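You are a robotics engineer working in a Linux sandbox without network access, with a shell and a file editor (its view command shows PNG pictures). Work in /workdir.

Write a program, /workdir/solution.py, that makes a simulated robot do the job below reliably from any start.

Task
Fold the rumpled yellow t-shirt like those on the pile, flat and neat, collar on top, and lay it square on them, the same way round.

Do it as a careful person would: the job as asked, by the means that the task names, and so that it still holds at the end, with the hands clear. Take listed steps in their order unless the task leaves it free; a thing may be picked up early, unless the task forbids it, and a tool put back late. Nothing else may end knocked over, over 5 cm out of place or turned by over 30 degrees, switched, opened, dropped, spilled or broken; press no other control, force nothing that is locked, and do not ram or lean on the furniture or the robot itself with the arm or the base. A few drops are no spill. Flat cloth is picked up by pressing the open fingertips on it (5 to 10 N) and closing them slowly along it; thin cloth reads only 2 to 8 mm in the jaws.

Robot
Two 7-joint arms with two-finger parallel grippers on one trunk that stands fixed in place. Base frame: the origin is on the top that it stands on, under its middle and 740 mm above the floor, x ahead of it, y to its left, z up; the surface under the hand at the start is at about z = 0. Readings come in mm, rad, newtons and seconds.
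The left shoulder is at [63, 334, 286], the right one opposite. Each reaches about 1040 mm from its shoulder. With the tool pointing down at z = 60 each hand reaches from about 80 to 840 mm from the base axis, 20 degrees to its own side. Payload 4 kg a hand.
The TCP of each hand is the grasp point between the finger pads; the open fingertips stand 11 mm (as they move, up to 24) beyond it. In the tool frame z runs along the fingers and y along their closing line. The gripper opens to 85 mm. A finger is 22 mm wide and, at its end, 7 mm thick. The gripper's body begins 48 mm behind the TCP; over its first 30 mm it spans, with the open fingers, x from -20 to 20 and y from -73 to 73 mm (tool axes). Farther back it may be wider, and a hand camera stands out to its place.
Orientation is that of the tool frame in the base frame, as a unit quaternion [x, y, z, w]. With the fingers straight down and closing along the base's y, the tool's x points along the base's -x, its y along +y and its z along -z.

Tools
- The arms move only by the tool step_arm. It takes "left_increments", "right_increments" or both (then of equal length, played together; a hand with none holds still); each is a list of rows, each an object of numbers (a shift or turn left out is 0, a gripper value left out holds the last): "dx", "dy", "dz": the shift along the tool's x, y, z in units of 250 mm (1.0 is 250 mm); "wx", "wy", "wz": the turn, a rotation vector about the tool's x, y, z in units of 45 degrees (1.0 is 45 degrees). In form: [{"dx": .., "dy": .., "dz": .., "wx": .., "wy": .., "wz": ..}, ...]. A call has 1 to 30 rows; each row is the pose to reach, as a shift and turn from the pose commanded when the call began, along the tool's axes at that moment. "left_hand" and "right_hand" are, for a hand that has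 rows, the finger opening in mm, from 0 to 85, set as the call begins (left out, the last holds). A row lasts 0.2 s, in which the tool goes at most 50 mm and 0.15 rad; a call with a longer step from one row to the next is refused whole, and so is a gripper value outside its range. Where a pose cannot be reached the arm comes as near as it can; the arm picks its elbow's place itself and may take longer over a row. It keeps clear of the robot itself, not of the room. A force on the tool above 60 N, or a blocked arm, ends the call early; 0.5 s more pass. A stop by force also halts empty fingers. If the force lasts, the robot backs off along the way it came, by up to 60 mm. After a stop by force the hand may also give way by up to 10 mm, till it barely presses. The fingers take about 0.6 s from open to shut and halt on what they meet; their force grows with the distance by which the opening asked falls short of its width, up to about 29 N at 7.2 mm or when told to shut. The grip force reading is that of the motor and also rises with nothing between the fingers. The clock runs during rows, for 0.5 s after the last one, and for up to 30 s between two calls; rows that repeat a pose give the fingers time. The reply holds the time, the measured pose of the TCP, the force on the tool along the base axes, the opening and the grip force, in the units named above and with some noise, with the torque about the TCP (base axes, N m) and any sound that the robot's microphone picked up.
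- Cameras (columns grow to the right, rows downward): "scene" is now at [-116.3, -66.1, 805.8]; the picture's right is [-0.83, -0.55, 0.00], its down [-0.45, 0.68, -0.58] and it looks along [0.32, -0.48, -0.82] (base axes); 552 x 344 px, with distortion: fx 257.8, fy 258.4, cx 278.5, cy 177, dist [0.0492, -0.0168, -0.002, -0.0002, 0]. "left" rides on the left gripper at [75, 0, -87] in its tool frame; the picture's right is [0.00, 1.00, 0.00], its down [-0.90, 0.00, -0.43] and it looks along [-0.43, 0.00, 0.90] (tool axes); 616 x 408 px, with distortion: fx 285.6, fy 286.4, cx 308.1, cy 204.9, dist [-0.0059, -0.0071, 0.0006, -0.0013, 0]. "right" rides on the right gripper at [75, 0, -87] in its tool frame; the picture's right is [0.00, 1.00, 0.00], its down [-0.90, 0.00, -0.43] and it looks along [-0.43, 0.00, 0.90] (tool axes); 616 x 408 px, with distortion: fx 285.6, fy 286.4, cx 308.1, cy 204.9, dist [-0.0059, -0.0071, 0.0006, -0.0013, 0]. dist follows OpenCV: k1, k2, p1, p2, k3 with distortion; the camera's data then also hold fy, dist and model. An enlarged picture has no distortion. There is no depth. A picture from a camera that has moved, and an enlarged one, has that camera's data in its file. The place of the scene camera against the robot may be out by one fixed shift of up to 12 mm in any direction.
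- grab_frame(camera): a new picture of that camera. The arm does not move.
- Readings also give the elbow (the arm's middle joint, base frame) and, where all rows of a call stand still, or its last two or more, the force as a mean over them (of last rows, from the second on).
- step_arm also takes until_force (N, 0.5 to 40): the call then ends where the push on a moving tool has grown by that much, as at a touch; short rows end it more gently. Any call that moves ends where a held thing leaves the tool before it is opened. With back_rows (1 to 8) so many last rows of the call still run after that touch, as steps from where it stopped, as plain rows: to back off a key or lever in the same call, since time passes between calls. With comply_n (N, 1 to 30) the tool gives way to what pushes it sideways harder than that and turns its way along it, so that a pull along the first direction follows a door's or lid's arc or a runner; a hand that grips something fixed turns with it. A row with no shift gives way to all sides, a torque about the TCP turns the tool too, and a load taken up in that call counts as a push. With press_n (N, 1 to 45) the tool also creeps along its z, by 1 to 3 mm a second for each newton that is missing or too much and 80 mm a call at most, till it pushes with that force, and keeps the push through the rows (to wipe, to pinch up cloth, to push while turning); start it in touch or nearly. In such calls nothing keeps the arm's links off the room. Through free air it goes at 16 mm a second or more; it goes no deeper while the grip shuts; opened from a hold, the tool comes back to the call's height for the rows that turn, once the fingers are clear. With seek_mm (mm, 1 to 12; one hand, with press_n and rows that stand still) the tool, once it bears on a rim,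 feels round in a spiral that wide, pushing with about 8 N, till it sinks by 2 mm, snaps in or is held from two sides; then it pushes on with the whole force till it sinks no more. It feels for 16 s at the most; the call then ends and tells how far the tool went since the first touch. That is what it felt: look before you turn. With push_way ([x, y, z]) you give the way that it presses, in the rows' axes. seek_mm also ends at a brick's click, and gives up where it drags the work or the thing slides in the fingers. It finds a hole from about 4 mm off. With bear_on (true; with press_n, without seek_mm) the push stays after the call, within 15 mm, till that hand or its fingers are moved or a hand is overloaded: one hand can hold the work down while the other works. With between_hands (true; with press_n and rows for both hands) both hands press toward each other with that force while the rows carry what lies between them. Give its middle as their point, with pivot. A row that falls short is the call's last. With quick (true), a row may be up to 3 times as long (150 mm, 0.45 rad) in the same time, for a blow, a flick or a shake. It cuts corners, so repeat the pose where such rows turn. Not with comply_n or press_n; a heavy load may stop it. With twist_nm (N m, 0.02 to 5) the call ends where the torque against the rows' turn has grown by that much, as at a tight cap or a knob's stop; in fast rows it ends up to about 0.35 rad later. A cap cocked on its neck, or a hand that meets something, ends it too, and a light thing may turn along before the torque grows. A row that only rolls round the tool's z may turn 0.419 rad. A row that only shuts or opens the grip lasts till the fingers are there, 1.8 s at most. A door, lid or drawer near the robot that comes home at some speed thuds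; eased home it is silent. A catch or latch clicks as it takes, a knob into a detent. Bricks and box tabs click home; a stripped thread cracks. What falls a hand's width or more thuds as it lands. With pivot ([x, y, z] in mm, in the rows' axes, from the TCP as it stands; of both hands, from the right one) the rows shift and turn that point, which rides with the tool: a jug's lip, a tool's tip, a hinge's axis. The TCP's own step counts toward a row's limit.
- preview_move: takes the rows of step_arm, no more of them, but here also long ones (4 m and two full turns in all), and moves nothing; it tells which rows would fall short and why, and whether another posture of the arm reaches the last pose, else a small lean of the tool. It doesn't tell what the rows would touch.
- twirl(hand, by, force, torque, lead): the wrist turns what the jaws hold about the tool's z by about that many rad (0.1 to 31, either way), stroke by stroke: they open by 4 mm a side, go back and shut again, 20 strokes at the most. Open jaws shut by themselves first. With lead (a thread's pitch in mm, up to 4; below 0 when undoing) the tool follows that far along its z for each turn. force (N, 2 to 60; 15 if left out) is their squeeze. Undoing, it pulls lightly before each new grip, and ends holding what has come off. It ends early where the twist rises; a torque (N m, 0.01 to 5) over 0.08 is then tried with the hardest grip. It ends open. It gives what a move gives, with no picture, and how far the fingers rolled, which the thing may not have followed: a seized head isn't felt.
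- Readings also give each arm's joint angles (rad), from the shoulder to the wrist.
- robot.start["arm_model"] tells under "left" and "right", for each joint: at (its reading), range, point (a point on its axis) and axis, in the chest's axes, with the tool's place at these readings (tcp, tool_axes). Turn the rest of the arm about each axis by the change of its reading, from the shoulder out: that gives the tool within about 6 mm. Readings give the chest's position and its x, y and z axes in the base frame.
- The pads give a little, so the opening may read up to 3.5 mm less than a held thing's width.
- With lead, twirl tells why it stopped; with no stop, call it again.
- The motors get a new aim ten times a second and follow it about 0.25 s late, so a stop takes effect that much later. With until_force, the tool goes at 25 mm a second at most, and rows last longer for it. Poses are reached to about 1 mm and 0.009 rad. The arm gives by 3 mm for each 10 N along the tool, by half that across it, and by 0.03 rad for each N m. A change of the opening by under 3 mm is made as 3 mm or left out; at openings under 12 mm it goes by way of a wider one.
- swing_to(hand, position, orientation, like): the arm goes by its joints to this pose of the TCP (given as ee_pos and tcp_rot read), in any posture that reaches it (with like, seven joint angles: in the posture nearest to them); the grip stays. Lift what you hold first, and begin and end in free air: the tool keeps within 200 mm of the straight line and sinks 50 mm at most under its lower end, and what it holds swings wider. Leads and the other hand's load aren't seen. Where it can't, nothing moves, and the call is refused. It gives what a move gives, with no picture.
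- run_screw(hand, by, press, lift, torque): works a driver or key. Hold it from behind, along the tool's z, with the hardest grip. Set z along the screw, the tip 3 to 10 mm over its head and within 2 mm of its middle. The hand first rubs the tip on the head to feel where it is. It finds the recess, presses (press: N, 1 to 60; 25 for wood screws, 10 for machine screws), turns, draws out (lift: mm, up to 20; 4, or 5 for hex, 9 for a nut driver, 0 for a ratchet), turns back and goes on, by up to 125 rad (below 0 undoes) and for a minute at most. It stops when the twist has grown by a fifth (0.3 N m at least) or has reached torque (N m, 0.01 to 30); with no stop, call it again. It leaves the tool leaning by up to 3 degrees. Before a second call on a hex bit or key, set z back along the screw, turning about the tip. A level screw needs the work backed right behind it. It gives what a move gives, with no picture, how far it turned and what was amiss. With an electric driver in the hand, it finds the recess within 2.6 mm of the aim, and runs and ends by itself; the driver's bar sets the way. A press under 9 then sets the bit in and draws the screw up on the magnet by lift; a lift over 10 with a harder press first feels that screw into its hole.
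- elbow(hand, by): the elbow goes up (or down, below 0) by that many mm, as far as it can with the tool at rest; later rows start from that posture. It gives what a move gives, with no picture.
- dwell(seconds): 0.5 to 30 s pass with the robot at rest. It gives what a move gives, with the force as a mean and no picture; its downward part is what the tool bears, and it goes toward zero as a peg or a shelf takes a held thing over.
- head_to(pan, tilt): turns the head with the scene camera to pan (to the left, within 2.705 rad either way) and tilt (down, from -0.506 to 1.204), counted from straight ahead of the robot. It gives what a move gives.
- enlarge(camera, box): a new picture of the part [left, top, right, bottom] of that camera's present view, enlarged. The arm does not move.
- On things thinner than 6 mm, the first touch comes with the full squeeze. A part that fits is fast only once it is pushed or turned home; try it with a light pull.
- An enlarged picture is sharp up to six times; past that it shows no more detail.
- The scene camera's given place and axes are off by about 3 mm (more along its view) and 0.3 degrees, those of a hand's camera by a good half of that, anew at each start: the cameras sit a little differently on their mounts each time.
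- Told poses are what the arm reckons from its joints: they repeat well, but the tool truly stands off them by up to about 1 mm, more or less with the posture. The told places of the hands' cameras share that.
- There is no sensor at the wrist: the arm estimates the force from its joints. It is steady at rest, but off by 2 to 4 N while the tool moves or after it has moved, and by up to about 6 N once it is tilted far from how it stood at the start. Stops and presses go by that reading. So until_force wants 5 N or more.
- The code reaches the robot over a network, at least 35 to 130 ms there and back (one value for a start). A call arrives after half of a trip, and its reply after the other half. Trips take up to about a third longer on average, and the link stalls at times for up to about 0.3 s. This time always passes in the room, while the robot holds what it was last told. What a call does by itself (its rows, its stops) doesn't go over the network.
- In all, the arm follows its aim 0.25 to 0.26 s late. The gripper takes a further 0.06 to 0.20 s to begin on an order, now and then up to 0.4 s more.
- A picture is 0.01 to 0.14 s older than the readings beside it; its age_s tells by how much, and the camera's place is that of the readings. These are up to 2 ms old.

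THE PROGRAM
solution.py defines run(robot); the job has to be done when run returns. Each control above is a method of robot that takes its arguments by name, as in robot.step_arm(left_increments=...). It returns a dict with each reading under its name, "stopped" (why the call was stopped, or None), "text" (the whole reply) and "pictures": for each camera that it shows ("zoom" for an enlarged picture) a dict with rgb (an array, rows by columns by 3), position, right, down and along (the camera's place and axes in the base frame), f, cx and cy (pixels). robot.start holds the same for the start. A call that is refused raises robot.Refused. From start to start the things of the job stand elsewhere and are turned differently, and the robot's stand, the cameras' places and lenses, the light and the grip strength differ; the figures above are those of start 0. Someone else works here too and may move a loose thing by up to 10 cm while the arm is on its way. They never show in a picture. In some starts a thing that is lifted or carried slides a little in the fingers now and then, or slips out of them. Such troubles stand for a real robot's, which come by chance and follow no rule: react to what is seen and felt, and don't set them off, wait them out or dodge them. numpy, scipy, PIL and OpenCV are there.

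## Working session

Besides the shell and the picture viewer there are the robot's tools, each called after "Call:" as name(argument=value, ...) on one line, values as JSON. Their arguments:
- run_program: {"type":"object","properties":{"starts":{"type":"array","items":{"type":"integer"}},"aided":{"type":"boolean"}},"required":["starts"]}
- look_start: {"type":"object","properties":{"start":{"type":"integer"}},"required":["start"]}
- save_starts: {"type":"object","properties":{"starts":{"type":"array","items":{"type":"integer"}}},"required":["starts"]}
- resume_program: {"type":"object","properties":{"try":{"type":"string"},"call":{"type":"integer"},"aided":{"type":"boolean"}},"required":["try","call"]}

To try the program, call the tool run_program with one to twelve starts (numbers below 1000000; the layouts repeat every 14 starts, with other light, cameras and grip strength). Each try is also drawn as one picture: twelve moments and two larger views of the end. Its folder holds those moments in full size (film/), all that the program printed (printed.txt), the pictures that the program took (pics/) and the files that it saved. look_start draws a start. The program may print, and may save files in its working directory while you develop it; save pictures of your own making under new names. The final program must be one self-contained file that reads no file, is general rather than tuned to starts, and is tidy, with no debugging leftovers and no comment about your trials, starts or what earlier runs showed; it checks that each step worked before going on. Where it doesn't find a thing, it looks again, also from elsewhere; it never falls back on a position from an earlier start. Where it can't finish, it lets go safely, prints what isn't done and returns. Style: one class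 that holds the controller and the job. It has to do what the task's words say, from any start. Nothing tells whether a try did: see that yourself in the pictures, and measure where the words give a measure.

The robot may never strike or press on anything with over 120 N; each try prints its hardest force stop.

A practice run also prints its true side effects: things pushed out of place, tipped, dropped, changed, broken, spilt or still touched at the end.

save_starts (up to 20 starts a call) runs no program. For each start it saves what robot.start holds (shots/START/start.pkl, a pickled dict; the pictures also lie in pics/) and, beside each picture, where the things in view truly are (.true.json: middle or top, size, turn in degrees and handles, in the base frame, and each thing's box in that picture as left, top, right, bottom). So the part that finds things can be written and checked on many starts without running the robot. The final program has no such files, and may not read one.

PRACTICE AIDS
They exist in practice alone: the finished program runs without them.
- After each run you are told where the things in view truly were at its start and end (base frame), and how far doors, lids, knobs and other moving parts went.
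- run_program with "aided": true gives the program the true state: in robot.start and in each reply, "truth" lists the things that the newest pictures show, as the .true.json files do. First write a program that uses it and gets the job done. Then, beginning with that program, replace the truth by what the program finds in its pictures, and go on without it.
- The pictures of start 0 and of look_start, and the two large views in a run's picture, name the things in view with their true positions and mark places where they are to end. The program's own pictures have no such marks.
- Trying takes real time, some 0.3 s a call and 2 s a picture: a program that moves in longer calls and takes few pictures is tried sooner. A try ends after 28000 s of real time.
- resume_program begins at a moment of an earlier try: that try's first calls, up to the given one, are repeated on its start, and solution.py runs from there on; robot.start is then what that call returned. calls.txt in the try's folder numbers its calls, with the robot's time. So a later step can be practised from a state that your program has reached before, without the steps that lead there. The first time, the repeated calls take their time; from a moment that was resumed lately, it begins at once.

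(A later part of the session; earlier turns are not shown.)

View /workdir/v/starts0.png

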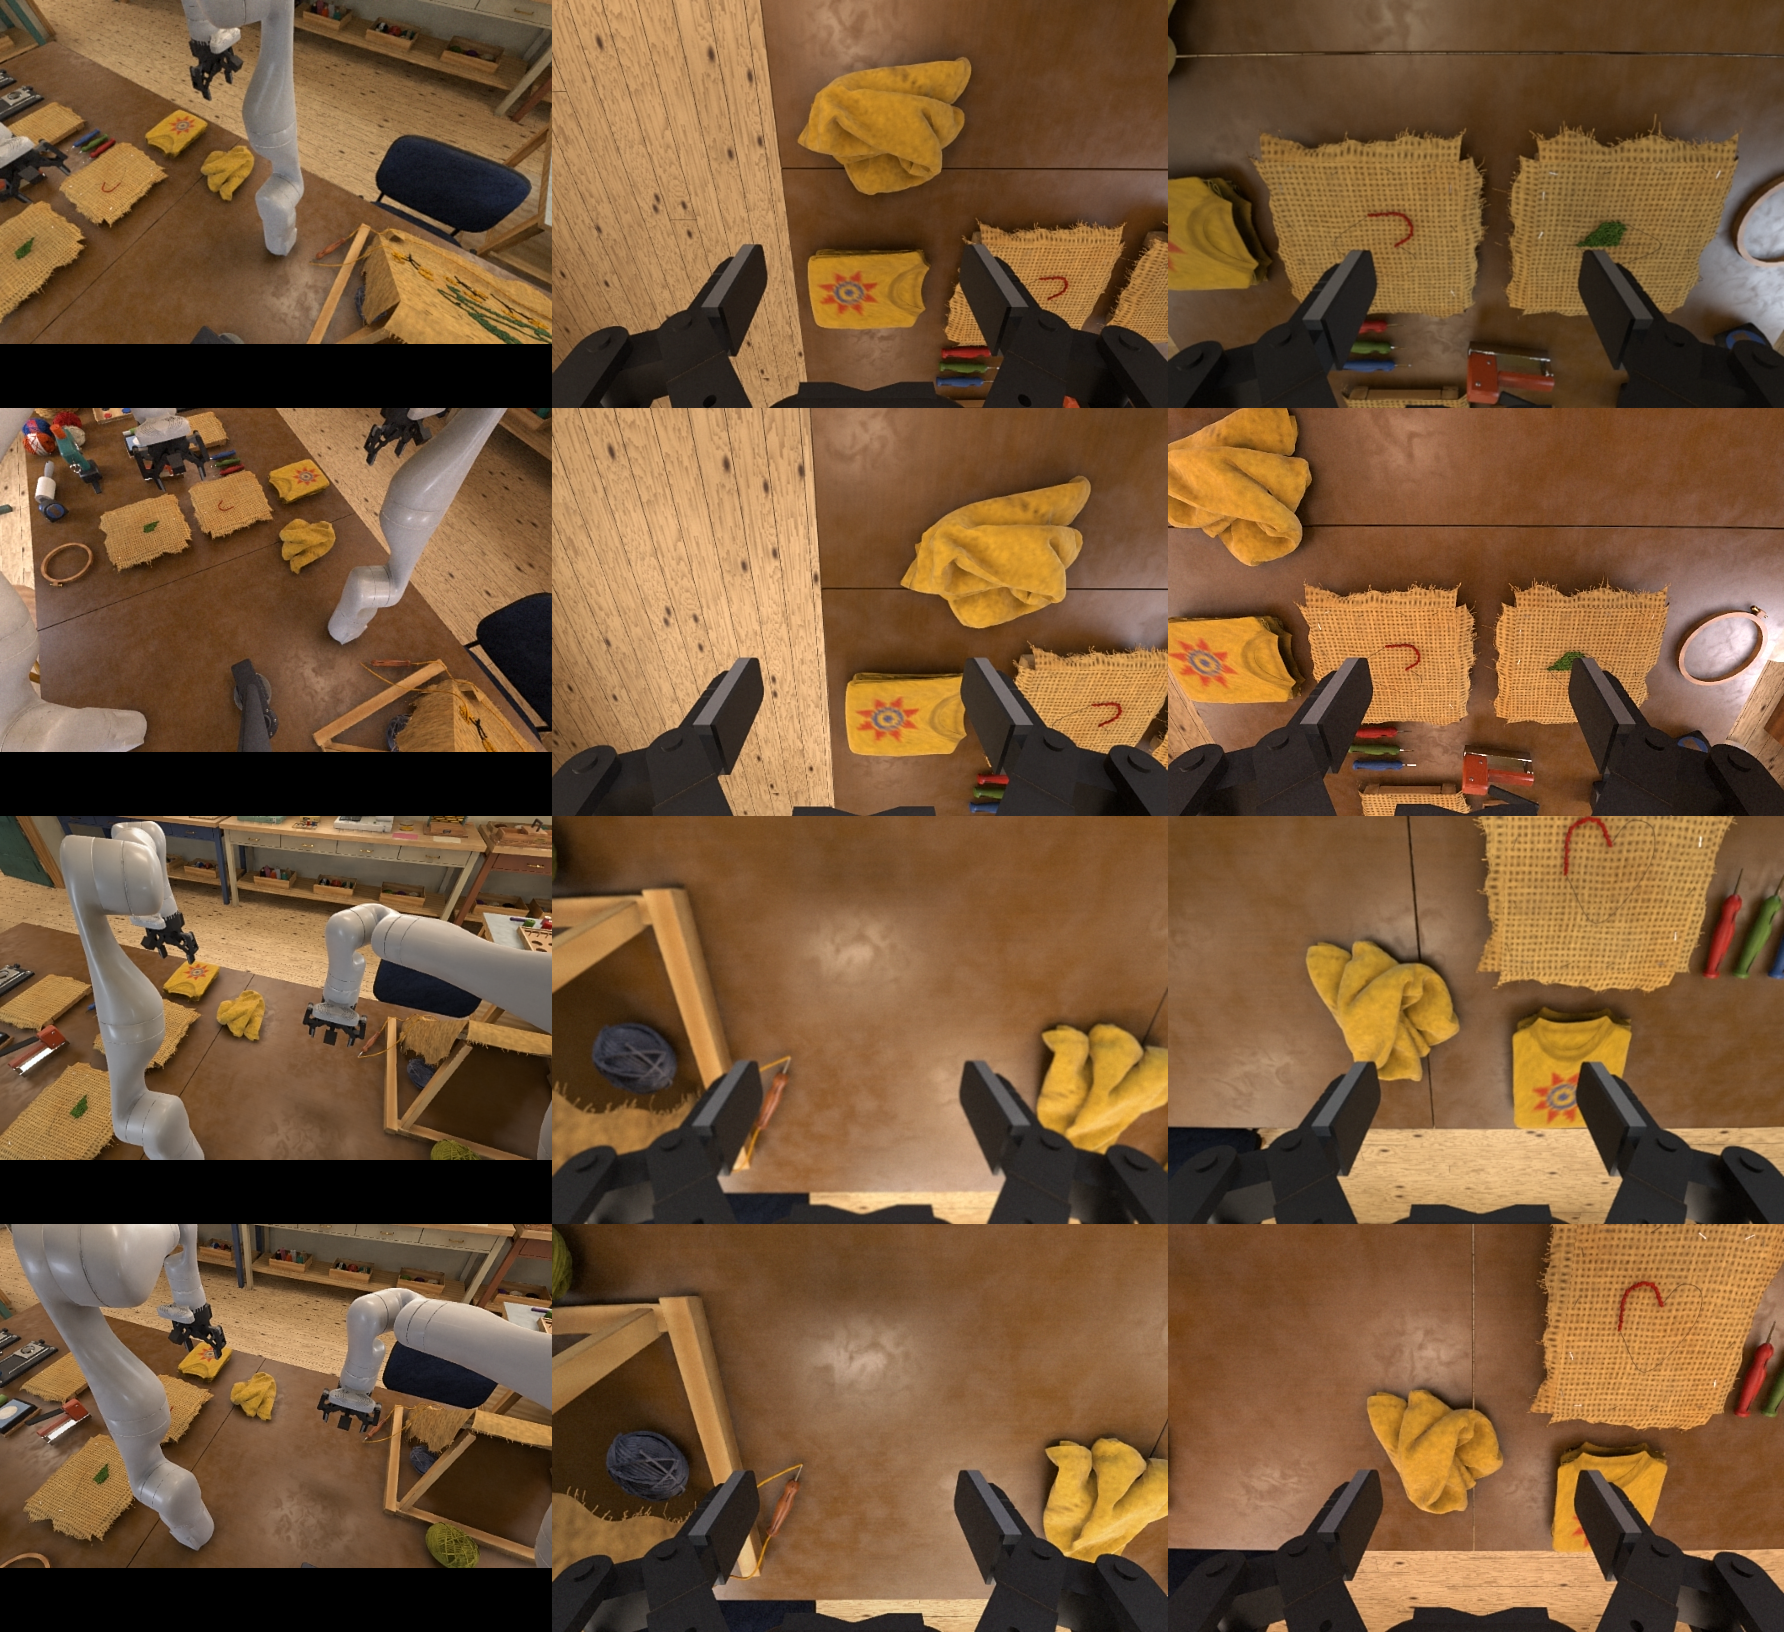

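View /workdir/v/starts1.png

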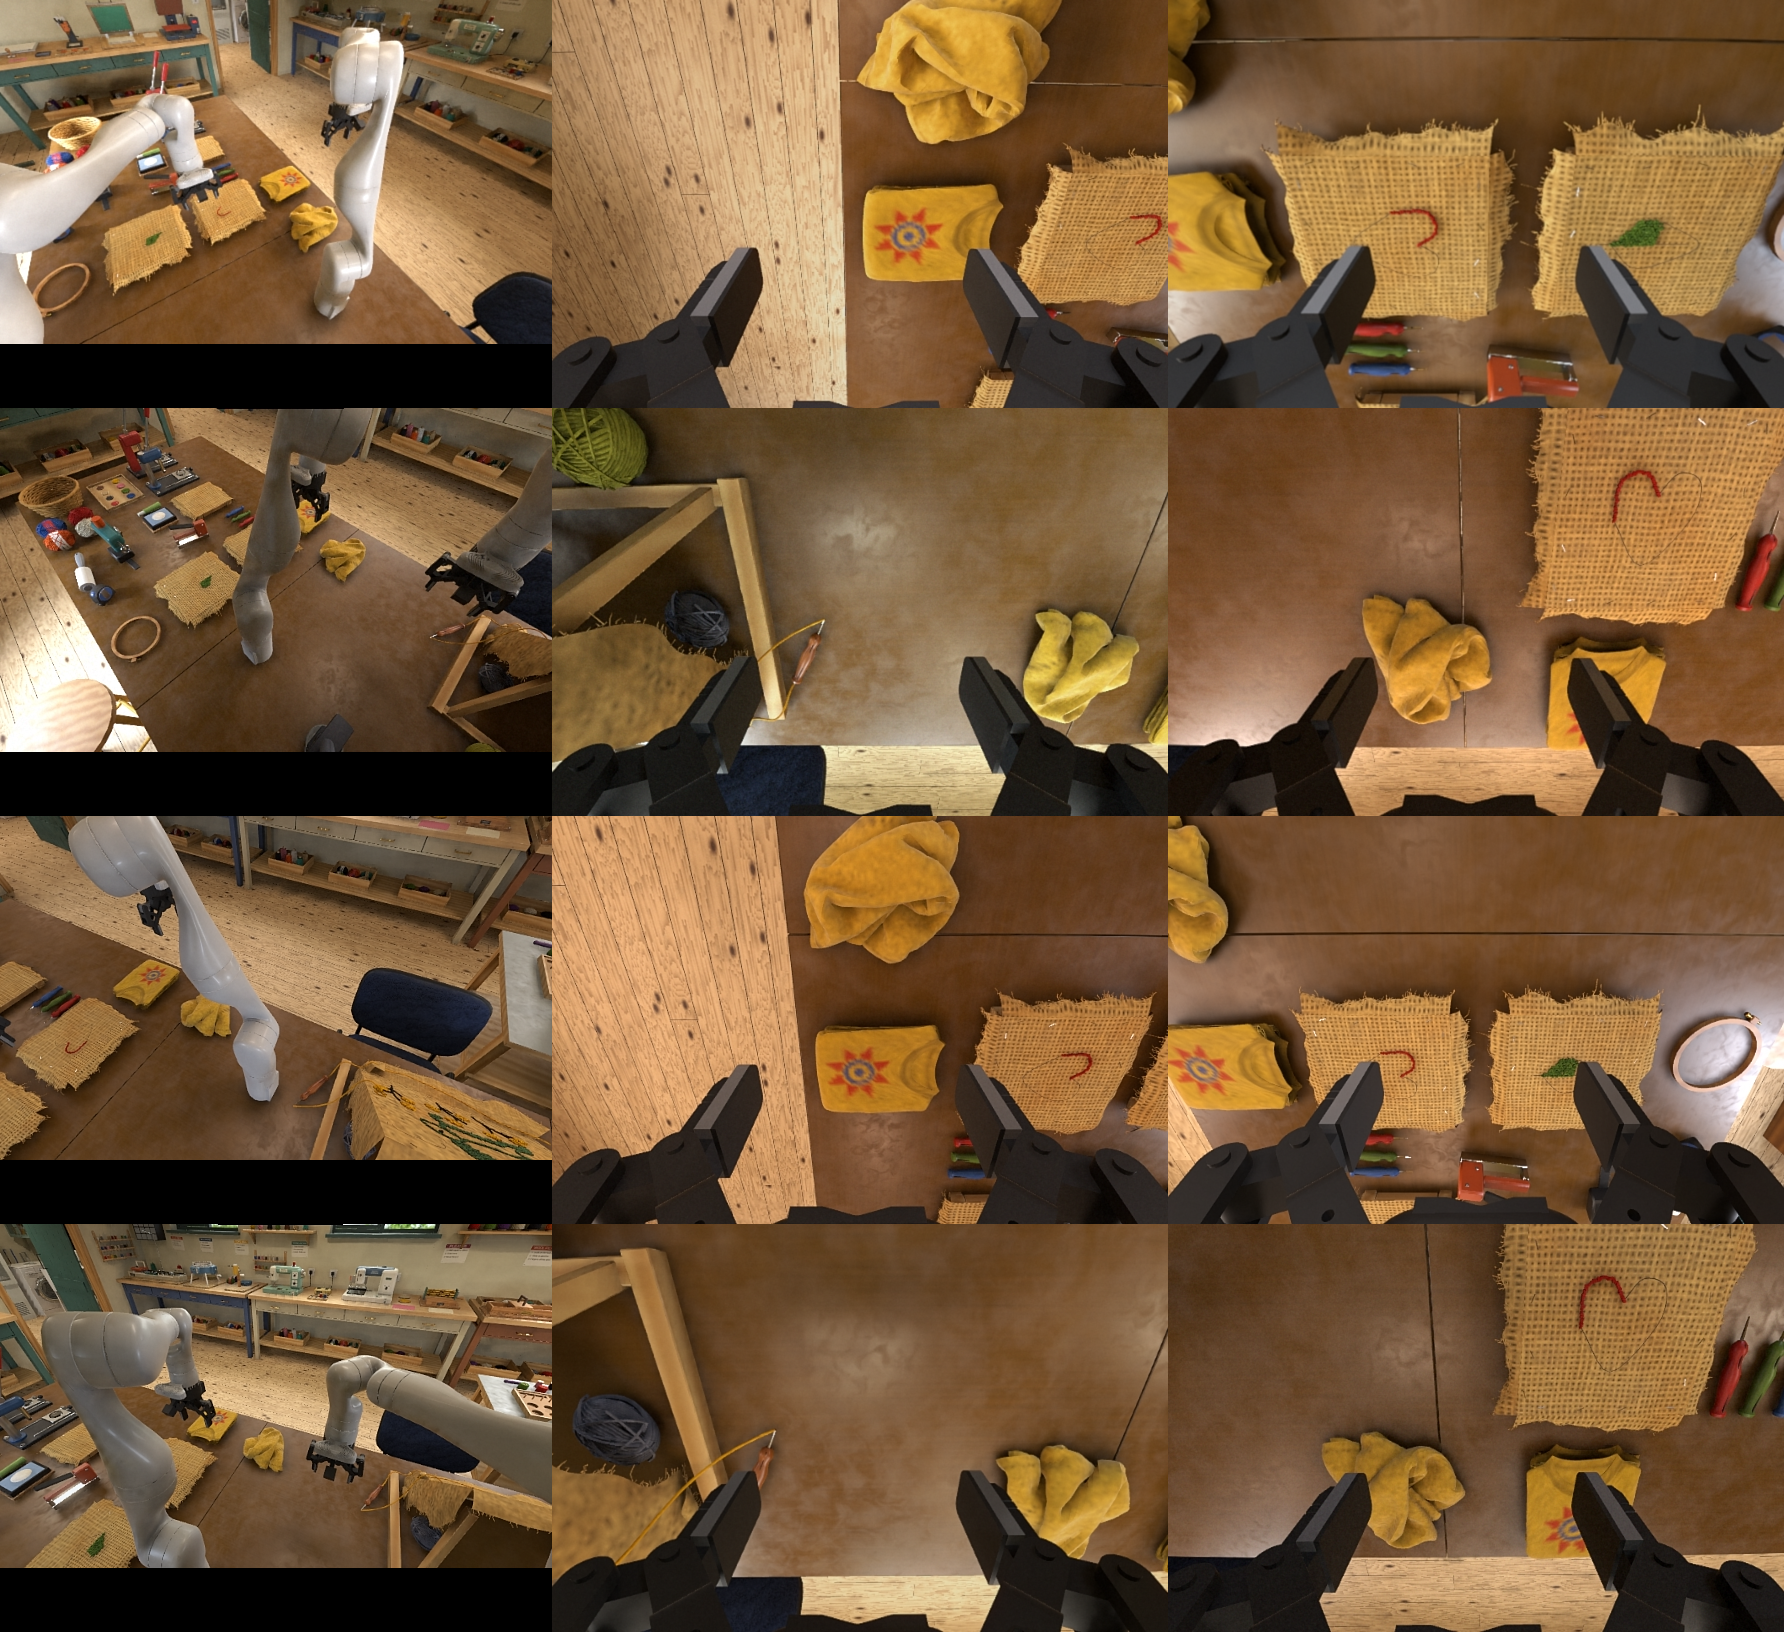

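View /workdir/v/starts2.png

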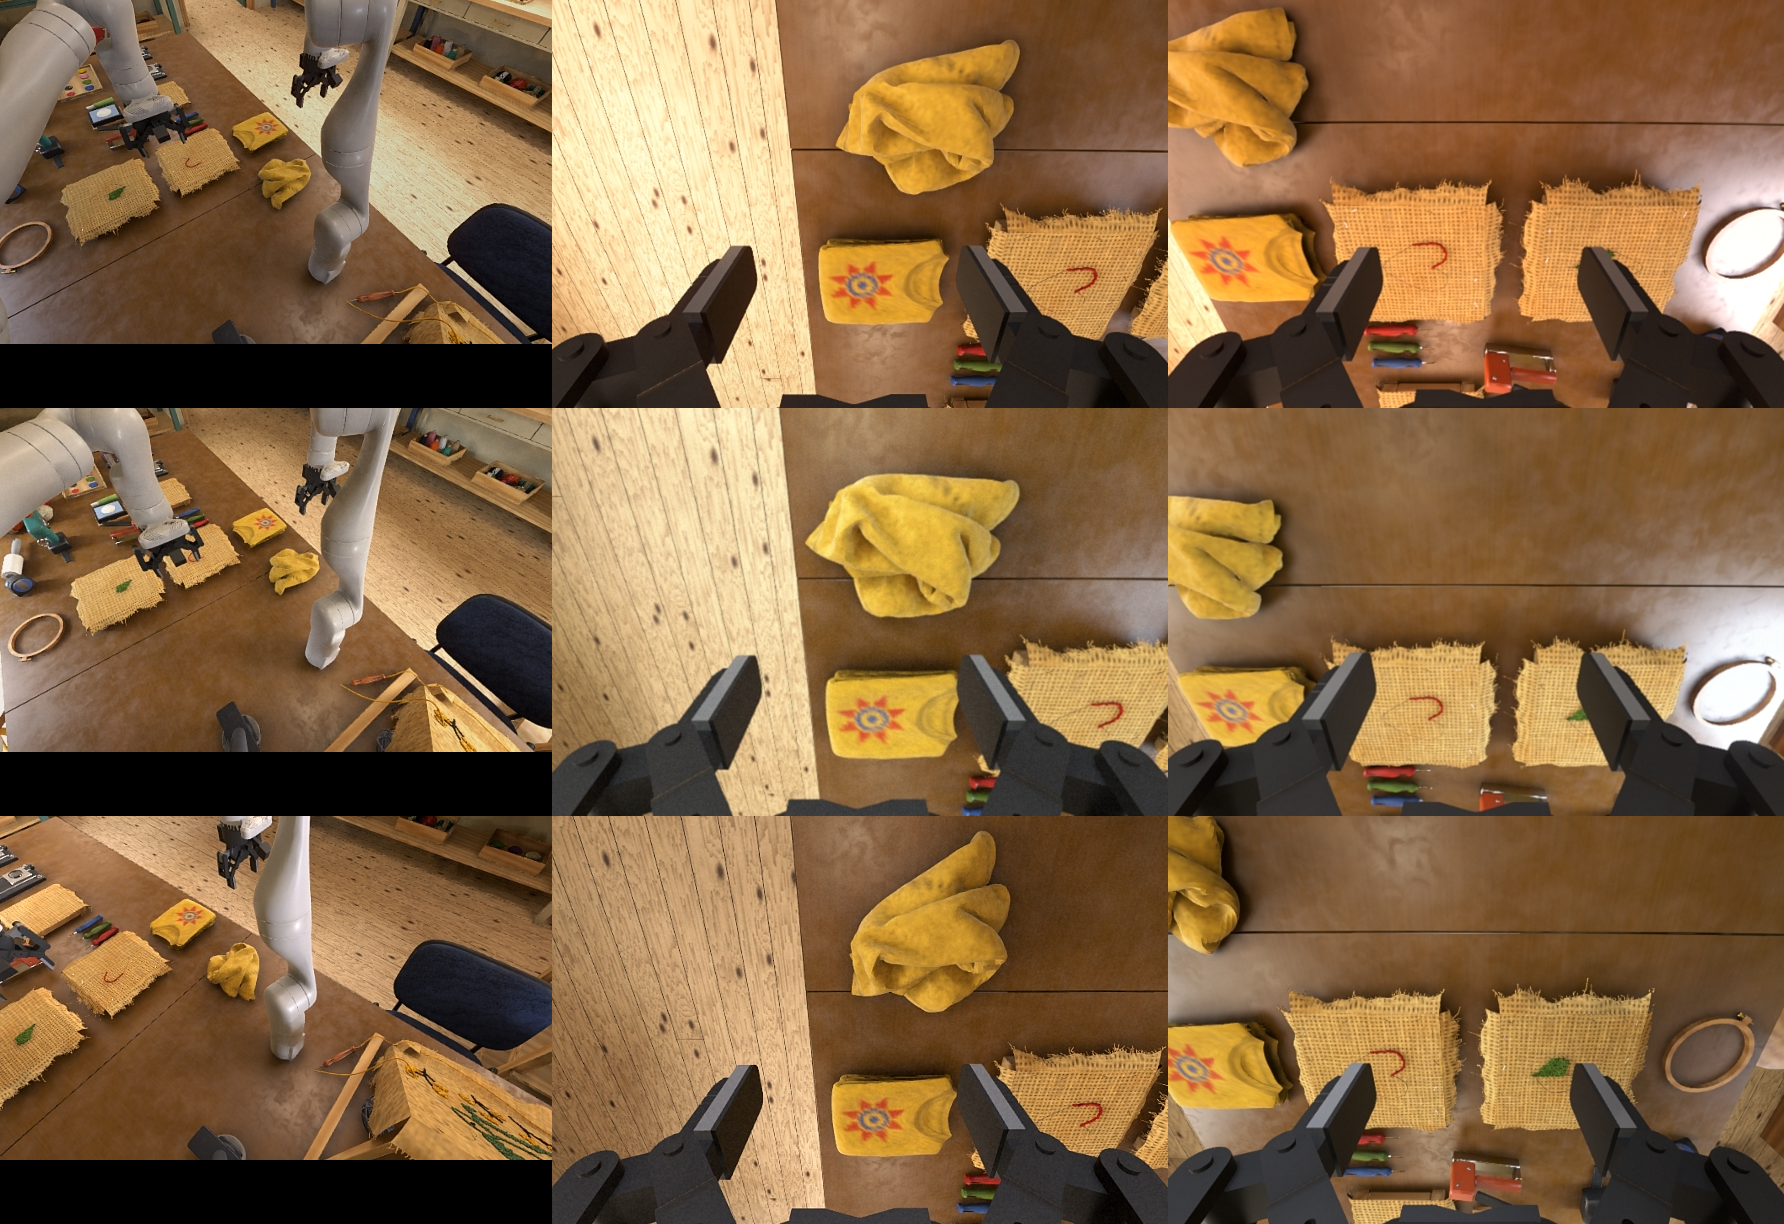

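View /workdir/v/starts3.png

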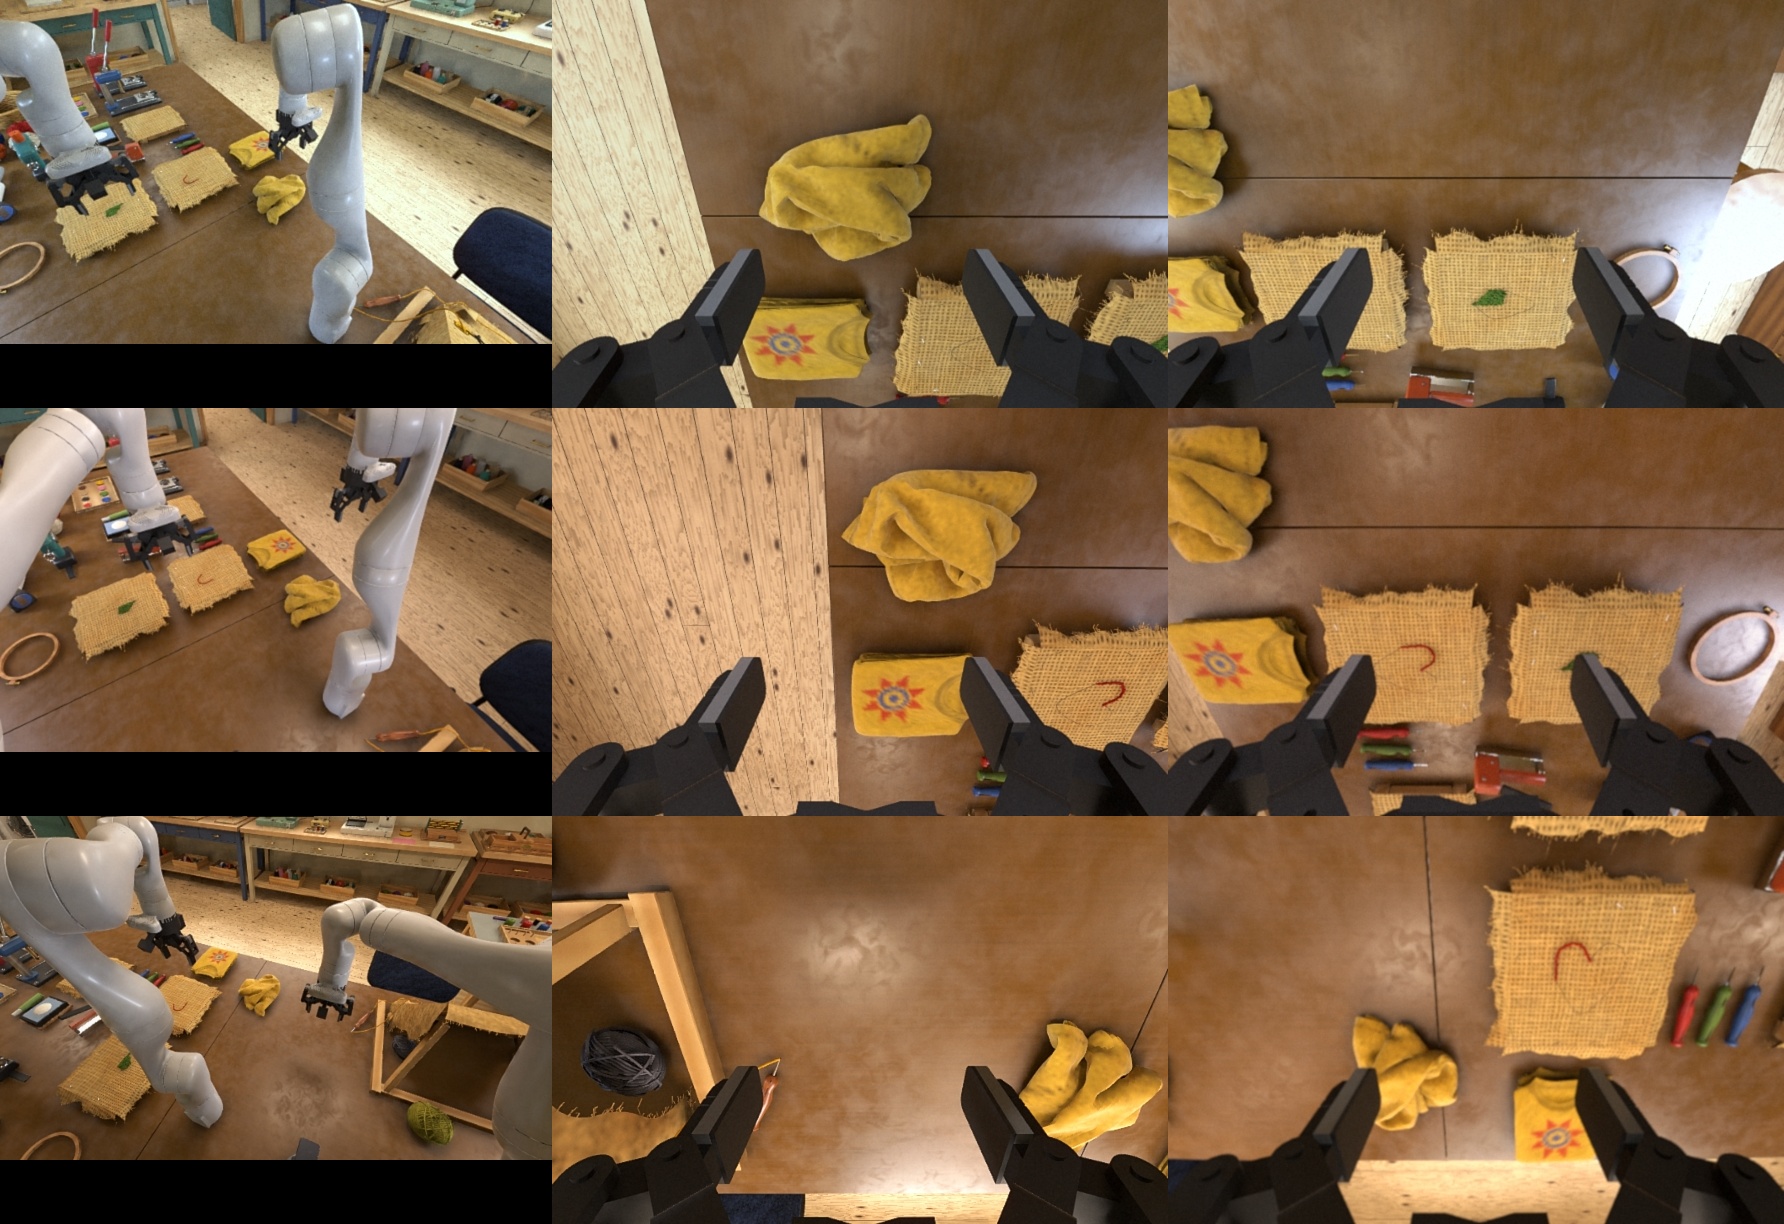

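```bash
mkdir -p /workdir/dev && cd /workdir && cat > dev/base.py <<'EOF'
import time
import numpy as np
import cv2
from scipy.spatial.transform import Rotation as Rot, Slerp

HANDS = ("left", "right")


def down(yaw=0.0, pitch=0.0, roll=0.0):
    """yaw: closing line's angle from base y."""
    return Rot.from_euler("z", yaw) * Rot.from_euler("y", pitch) * Rot.from_euler("x", roll) * Rot.from_quat([0, 1, 0, 0])


class Base:
    def __init__(self, robot):
        self.robot = robot
        self.r = robot.start
        self.t0 = time.time()
        self.cmd = {}
        self.sync()

    def sync(self, hands=HANDS):
        for h in hands:
            self.cmd[h] = (np.array(self.r[h + "_ee_pos"], float), Rot.from_quat(self.r[h + "_tcp_rot"]))

    def pos(self, h):
        return np.array(self.r[h + "_ee_pos"], float)

    def log(self, tag=""):
        r = self.r
        print(f"[{r['time']:.1f}] {tag}", *(f"| {h[0]} p={np.round(r[h+'_ee_pos'],0)} F={r[h+'_ft_force']} w={r[h+'_width']} g={r[h+'_gripper_force']}" for h in HANDS), "stop:", r["stopped"])
        if "truth" in r and r["truth"]:
            t = r["truth"]
            t = t["things"] if isinstance(t, dict) else t
            for o in t:
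                if o["name"] == "yellow t-shirt":
                    print("     truth", {k: v for k, v in o.items() if k not in ("name", "box")})
                    break

    def play(self, paths, grips=None, **kw):
        """paths: hand -> list of (pos, rot)."""
        n = len(next(iter(paths.values())))
        for i in range(0, n, 30):
            args = dict(kw)
            for h, path in paths.items():
                p0, r0 = self.cmd[h]
                rows = []
                for p, r in path[i:i + 30]:
                    d = r0.inv().apply(np.asarray(p, float) - p0) / 250.0
                    w = (r0.inv() * r).as_rotvec() / (np.pi / 4)
                    rows.append(dict(zip(("dx", "dy", "dz", "wx", "wy", "wz"), map(float, (*d, *w)))))
                args[h + "_increments"] = rows
                if grips and h in grips:
                    args[h + "_hand"] = float(grips[h])
            self.r = self.robot.step_arm(**args)
            for h, path in paths.items():
                p, r = path[i:i + 30][-1]
                self.cmd[h] = (np.asarray(p, float), r)
                if self.r["stopped"] or "press_n" in kw or np.linalg.norm(self.pos(h) - p) > 6:
                    self.sync([h])
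            if self.r["stopped"]:
                break
        return self.r

    def move(self, goals, step=45.0, grips=None, hold=0, turn=0.14, **kw):
        """goals: hand -> (pos, rot or None), or a list of such way points."""
        goals = {h: g if isinstance(g, list) else [g] for h, g in goals.items()}
        paths = {h: [] for h in goals}
        at = {h: self.cmd[h] for h in goals}
        for k in range(len(next(iter(goals.values())))):
            to = {h: (at[h][0] if g[k][0] is None else np.asarray(g[k][0], float), at[h][1] if g[k][1] is None else g[k][1]) for h, g in goals.items()}
            n = max(max(np.linalg.norm(to[h][0] - at[h][0]) / step, (at[h][1].inv() * to[h][1]).magnitude() / turn) for h in goals)
            n = max(1, int(np.ceil(n)))
            for h in goals:
                w = (at[h][1].inv() * to[h][1]).as_rotvec()
                for i in range(1, n + 1):
                    paths[h].append((at[h][0] + (to[h][0] - at[h][0]) * i / n, at[h][1] * Rot.from_rotvec(w * i / n)))
            at = to
        for h in goals:
            paths[h] += [paths[h][-1]] * hold
        return self.play(paths, grips, **kw)

    def grip(self, grips, rows=1, **kw):
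        return self.play({h: [self.cmd[h]] * rows for h in grips}, grips, **kw)

    def shot(self, cam):
        self.r = self.robot.grab_frame(camera=cam)
        return self.r["pictures"][cam]

    def zoom(self, cam, box):
        r = self.robot.enlarge(camera=cam, box=[int(v) for v in box])
        return r["pictures"]["zoom"]

    def head(self, pan, tilt):
        self.r = self.robot.head_to(pan=pan, tilt=tilt)
        return self.r
EOF
cat > dev/mk.sh <<'EOF'
#!/bin/bash
cat /workdir/dev/base.py - > /workdir/solution.py
EOF
chmod +x dev/mk.sh
dev/mk.sh <<'EOF'

def run(robot):
    b = Base(robot)
    b.log("start")
    z = b.zoom("right", [236, 230, 400, 340])
    print({k: (v if k != "rgb" else v.shape) for k, v in z.items()})
    z = b.zoom("right", [220, 45, 450, 200])
    r = b.head(0.0, 1.0)
    print(r["text"], list(r["pictures"]))
    b.shot("scene")
    r = b.move({"left": ([300, 450, 400], None), "right": ([380, -460, 150], None)})
    print(r["text"], list(r["pictures"]), r.keys())
    b.log("above")
    b.move({"right": ([380, -460, 40], None)})
    b.log("low")
    b.grip({"right": 0}, rows=1)
    b.log("shut")
    b.move({"right": [([380, -460, 300], None), ([380, -100, 600], None)]})
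    b.log("lifted")
    b.shot("scene")
    b.log("lifted")
    for pan in (1.0, 2.2, -2.2):
        b.head(pan, 1.0)
        b.shot("scene")
EOF
```

```text
(no output)
```

Call:
run_program(starts=[0], aided=true)

```text
start 0: the program crashed; ended at 17 s after 9 calls; force stops 0; side effects: print tee is still touched; picture: runs/003_start0/film.png
truly, at the start (base frame, mm): yellow t-shirt middle [379.0, -457.0, 26.0], its own corners (two of the hem, then the upper outer ends) [[362.0, -449.0, 1.0], [391.0, -510.0, 1.0], [409.0, -547.0, 5.0], [321.0, -378.0, 1.0]], the middle of its top edge [369.0, -572.0, 1.0], 24% lying open; heart practice frame middle [681.0, -187.0, 25.0], turned 90.0 degrees; leaf practice frame middle [678.0, 139.0, 25.0], turned 90.0 degrees; folded yellow t-shirt middle [682.0, -485.0, 31.0], turned 1.0 degrees
truly, at the end (base frame, mm): yellow t-shirt middle [379.0, -194.0, 470.0], its own corners (two of the hem, then the upper outer ends) [[362.0, -195.0, 471.0], [385.0, -210.0, 407.0], [423.0, -234.0, 429.0], [336.0, -162.0, 414.0]], the middle of its top edge [376.0, -266.0, 406.0], 16% lying open
hest position', 'chest axes', 'head pan, tilt', 'truth', 'pictures'])
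[7.2] above | l p=[300. 449. 400.] F=[0.4, -0.4, 1.4] w=85.1 g=0.1 | r p=[ 379. -460.  150.] F=[0.5, -0.3, 0.9] w=85.1 g=0.0 stop: None
     truth {'centre': [379.0, -457.0, 26.0], 'corners': [[289.0, -357.0, 7.0], [335.0, -563.0, 8.0], [487.0, -503.0, 5.0], [455.0, -390.0, 23.0]], 'top_z': 73.0, 'own_corners': [[362.0, -449.0, 1.0], [391.0, -510.0, 1.0], [409.0, -547.0, 5.0], [321.0, -378.0, 1.0]], 'lies_open': 0.24, 'neck': [369.0, -572.0, 1.0]}
[8.3] low | l p=[300. 449. 400.] F=[0.5, -0.2, 1.2] w=85.1 g=0.1 | r p=[ 379. -460.   41.] F=[0.7, -1.0, 3.9] w=85.1 g=0.4 stop: None
     truth {'centre': [378.0, -456.0, 20.0], 'corners': [[283.0, -359.0, 2.0], [335.0, -563.0, 8.0], [486.0, -503.0, 5.0], [444.0, -383.0, 27.0]], 'top_z': 56.0, 'own_corners': [[362.0, -449.0, 1.0], [391.0, -509.0, 1.0], [409.0, -548.0, 5.0], [321.0, -378.0, 1.0]], 'lies_open': 0.25, 'neck': [369.0, -571.0, 2.0]}
[11.3] shut | l p=[300. 449. 400.] F=[0.5, -0.2, 1.2] w=85.1 g=0.0 | r p=[ 380. -460.   43.] F=[0.8, -0.5, 6.6] w=15.2 g=26.2 stop: None
     truth {'centre': [378.0, -456.0, 18.0], 'corners': [[287.0, -359.0, 8.0], [348.0, -553.0, 10.0], [488.0, -500.0, 8.0], [465.0, -413.0, 23.0]], 'top_z': 60.0, 'own_corners': [[360.0, -453.0, 1.0], [394.0, -501.0, 1.0], [413.0, -528.0, 13.0], [320.0, -378.0, 1.0]], 'lies_open': 0.22, 'neck': [383.0, -559.0, 2.0]}
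[16.5] lifted | l p=[300. 449. 400.] F=[0.5, -0.3, 1.2] w=85.1 g=0.0 | r p=[ 380. -199.  517.] F=[0.1, -0.9, -0.3] w=14.3 g=24.3 stop: None
     truth {'centre': [379.0, -193.0, 470.0], 'corners': [[292.0, -211.0, 480.0], [465.0, -241.0, 431.0], [466.0, -159.0, 447.0], [316.0, -118.0, 434.0]], 'top_z': 530.0, 'own_corners': [[362.0, -195.0, 471.0], [386.0, -205.0, 408.0], [423.0, -232.0, 429.0], [335.0, -160.0, 415.0]], 'lies_open': 0.16, 'neck': [375.0, -263.0, 405.0]}
Traceback (most recent call last):
  File "solution.py", line 117, in run
    b.log("lifted")
    ~~~~~^^^^^^^^^^
  File "solution.py", line 31, in log
    print(f"[{r['time']:.1f}] {tag}", *(f"| {h[0]} p={np.round(r[h+'_ee_pos'],0)} F={r[h+'_ft_force']} w={r[h+'_width']} g={r[h+'_gripper_force']}" for h in HANDS), "stop:", r["stopped"])
              ~^^^^^^^^
KeyError: 'time'
```

```bash
cd /workdir/runs/003_start0; ls -R . | head -60; cat printed.txt | cut -c1-600 | head -60; cat calls.txt | cut -c1-200
```

```text
.:
calls.txt
film
film.png
pics
printed.txt
solution.py

./film:
00_0s.png
01_0s.png
02_2s.png
03_2s.png
04_7s.png
05_7s.png
06_17s.png
07_17s.png
08_17s.png
09_17s.png
10_17s.png
11_17s.png

./pics:
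000_left.json
000_left.png
000_right.json
000_right.png
000_scene.json
000_scene.png
001_zoom.json
001_zoom.png
002_zoom.json
002_zoom.png
004_scene.json
004_scene.png
011_scene.json
011_scene.png
[0.0] start | l p=[541. -49. 289.] F=[0.0, 0.0, 0.0] w=85.1 g=0.0 | r p=[ 378. -500.  356.] F=[0.0, 0.0, 0.0] w=85.1 g=0.0 stop: None
     truth {'centre': [379.0, -457.0, 26.0], 'corners': [[289.0, -357.0, 7.0], [335.0, -563.0, 8.0], [487.0, -503.0, 5.0], [455.0, -390.0, 23.0]], 'top_z': 73.0, 'own_corners': [[362.0, -449.0, 1.0], [391.0, -510.0, 1.0], [409.0, -547.0, 5.0], [321.0, -378.0, 1.0]], 'lies_open': 0.24, 'neck': [369.0, -572.0, 1.0]}
{'position': array([ 304. , -501.3,  442.9]), 'right': array([-0.0013,  1.    , -0.0014]), 'down': array([0.9031, 0.0018, 0.4293]), 'along': array([ 4.293e-01, -7.000e-04, -9.031e-01]), 'f': 1065.5, 'cx': 270.3, 'cy': -93.3, 'age_s': 0.026, 'rgb': (411, 616, 3)}
time: 1.8
left_ee_pos: [541.5, -49.0, 288.8]
left_tcp_rot: [0.0, 1.0, 0.0, 0.0]
left_ft_force: [0.1, 0.2, 0.0]
left_moment: [-0.05, 0.02, -0.01]
left_width: 85.1
left_gripper_force: 0.1
left_joint angles: [0.686, 0.787, 0.063, 0.733, -0.045, 1.621, 2.496]
left_elbow: [294.1, 145.1, 582.0]
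right_ee_pos: [378.3, -500.5, 355.5]
right_tcp_rot: [-0.001, 1.0, -0.001, 0.0]
right_ft_force: [0.0, -0.1, 0.0]
right_moment: [0.02, 0.0, 0.0]
right_width: 85.1
right_gripper_force: 0.1
right_joint angles: [-0.005, 0.117, 0.564, 1.592, -0.061, 1.45, -2.567]
right_elbow: [113.0, -337.1, 703.0]
chest position: [-0.1, -0.0, 285.8]
chest axes: [[1.0, 0.0, 0.0], [0.0, 1.0, 0.0], [0.0, 0.0, 1.0]]
head pan, tilt: [0.0, 0.998] []
time: 7.2
left_ee_pos: [300.2, 449.2, 400.2]
left_tcp_rot: [0.0, 1.0, 0.0, 0.0]
left_ft_force: [0.4, -0.4, 1.4]
left_moment: [0.19, 0.34, -0.17]
left_width: 85.1
left_gripper_force: 0.1
left_joint angles: [1.227, -0.515, 0.993, 1.688, 0.431, 1.738, 2.918]
left_elbow: [0.1, 523.9, 655.1]
right_ee_pos: [379.4, -460.0, 150.1]
right_tcp_rot: [-0.001, 1.0, 0.0, 0.0]
right_ft_force: [0.5, -0.3, 0.9]
right_moment: [0.15, 0.02, -0.1]
right_width: 85.1
right_gripper_force: 0.0
right_joint angles: [-0.002, 0.323, 0.49, 2.084, -0.213, 0.782, -2.519]
right_elbow: [197.0, -336.0, 684.1]
left joints allow a turn about the tool's z of: [0.698, -6.283]
right joints allow a turn about the tool's z of: [1.745, -6.283]
chest position: [-0.1, -0.0, 285.8]
chest axes: [[1.0, 0.0, 0.0], [0.0, 1.0, 0.0], [0.0, 0.0, 1.0]]
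head pan, tilt: [0.0, 0.998] [] dict_keys(['stopped', 'text', 'time', 'left_ee_pos', 'left_tcp_rot', 'left_ft_force', 'left_moment', 'left_width', 'left_gripper_force', 'left_joint angles', 'left_elbow', 'right_ee_pos', 'right_tcp_rot', 'right_ft_force', 'right_moment', 'right_width', 'right_gripper_force', 'right_joint angles', 'right_elbow', "left joints allow a turn about the tool's z of", "right joints allow a turn about the tool's z of", 'chest position', 'chest axes', 'head pan, tilt', 'truth', 'pictures'])
[7.2] above | l p=[300. 449. 400.] F=[0.4, -0.4, 1.4] w=85.1 g=0.1 | r p=[ 379. -460.  150.] F=[0.5, -0.3, 0.9] w=85.1 g=0.0 stop: None
     truth {'centre': [379.0, -457.0, 26.0], 'corners': [[289.0, -357.0, 7.0], [335.0, -563.0, 8.0], [487.0, -503.0, 5.0], [455.0, -390.0, 23.0]], 'top_z': 73.0, 'own_corners': [[362.0, -449.0, 1.0], [391.0, -510.0, 1.0], [409.0, -547.0, 5.0], [321.0, -378.0, 1.0]], 'lies_open': 0.24, 'neck': [369.0, -572.0, 1.0]}
[8.3] low | l p=[300. 449. 400.] F=[0.5, -0.2, 1.2] w=85.1 g=0.1 | r p=[ 379. -460.   41.] F=[0.7, -1.0, 3.9] w=85.1 g=0.4 stop: None
     truth {'centre': [378.0, -456.0, 20.0], 'corners': [[283.0, -359.0, 2.0], [335.0, -563.0, 8.0], [486.0, -503.0, 5.0], [444.0, -383.0, 27.0]], 'top_z': 56.0, 'own_corners': [[362.0, -449.0, 1.0], [391.0, -509.0, 1.0], [409.0, -548.0, 5.0], [321.0, -378.0, 1.0]], 'lies_open': 0.25, 'neck': [369.0, -571.0, 2.0]}
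[11.3] shut | l p=[300. 449. 400.] F=[0.5, -0.2, 1.2] w=85.1 g=0.0 | r p=[ 380. -460.   43.] F=[0.8, -0.5, 6.6] w=15.2 g=26.2 stop: None
     truth {'centre': [378.0, -456.0, 18.0], 'corners': [[287.0, -359.0, 8.0], [348.0, -553.0, 10.0], [488.0, -500.0, 8.0], [465.0, -413.0, 23.0]], 'top_z': 60.0, 'own_corners': [[360.0, -453.0, 1.0], [394.0, -501.0, 1.0], [413.0, -528.0, 13.0], [320.0, -378.0, 1.0]], 'lies_open': 0.22, 'neck': [383.0, -559.0, 2.0]}
[16.5] lifted | l p=[300. 449. 400.] F=[0.5, -0.3, 1.2] w=85.1 g=0.0 | r p=[ 380. -199.  517.] F=[0.1, -0.9, -0.3] w=14.3 g=24.3 stop: None
     truth {'centre': [379.0, -193.0, 470.0], 'corners': [[292.0, -211.0, 480.0], [465.0, -241.0, 431.0], [466.0, -159.0, 447.0], [316.0, -118.0, 434.0]], 'top_z': 530.0, 'own_corners': [[362.0, -195.0, 471.0], [386.0, -205.0, 408.0], [423.0, -232.0, 429.0], [335.0, -160.0, 415.0]], 'lies_open': 0.16, 'neck': [375.0, -263.0, 405.0]}
Traceback (most recent call last):
  File "solution.py", line 117, in run
    b.log("lifted")
1 0.1 s enlarge
2 0.1 s enlarge
3 1.8 s head_to
4 1.9 s grab_frame
5 7.2 s step_arm
6 8.3 s step_arm
7 11.3 s step_arm
8 16.5 s step_arm
9 16.6 s grab_frame
```

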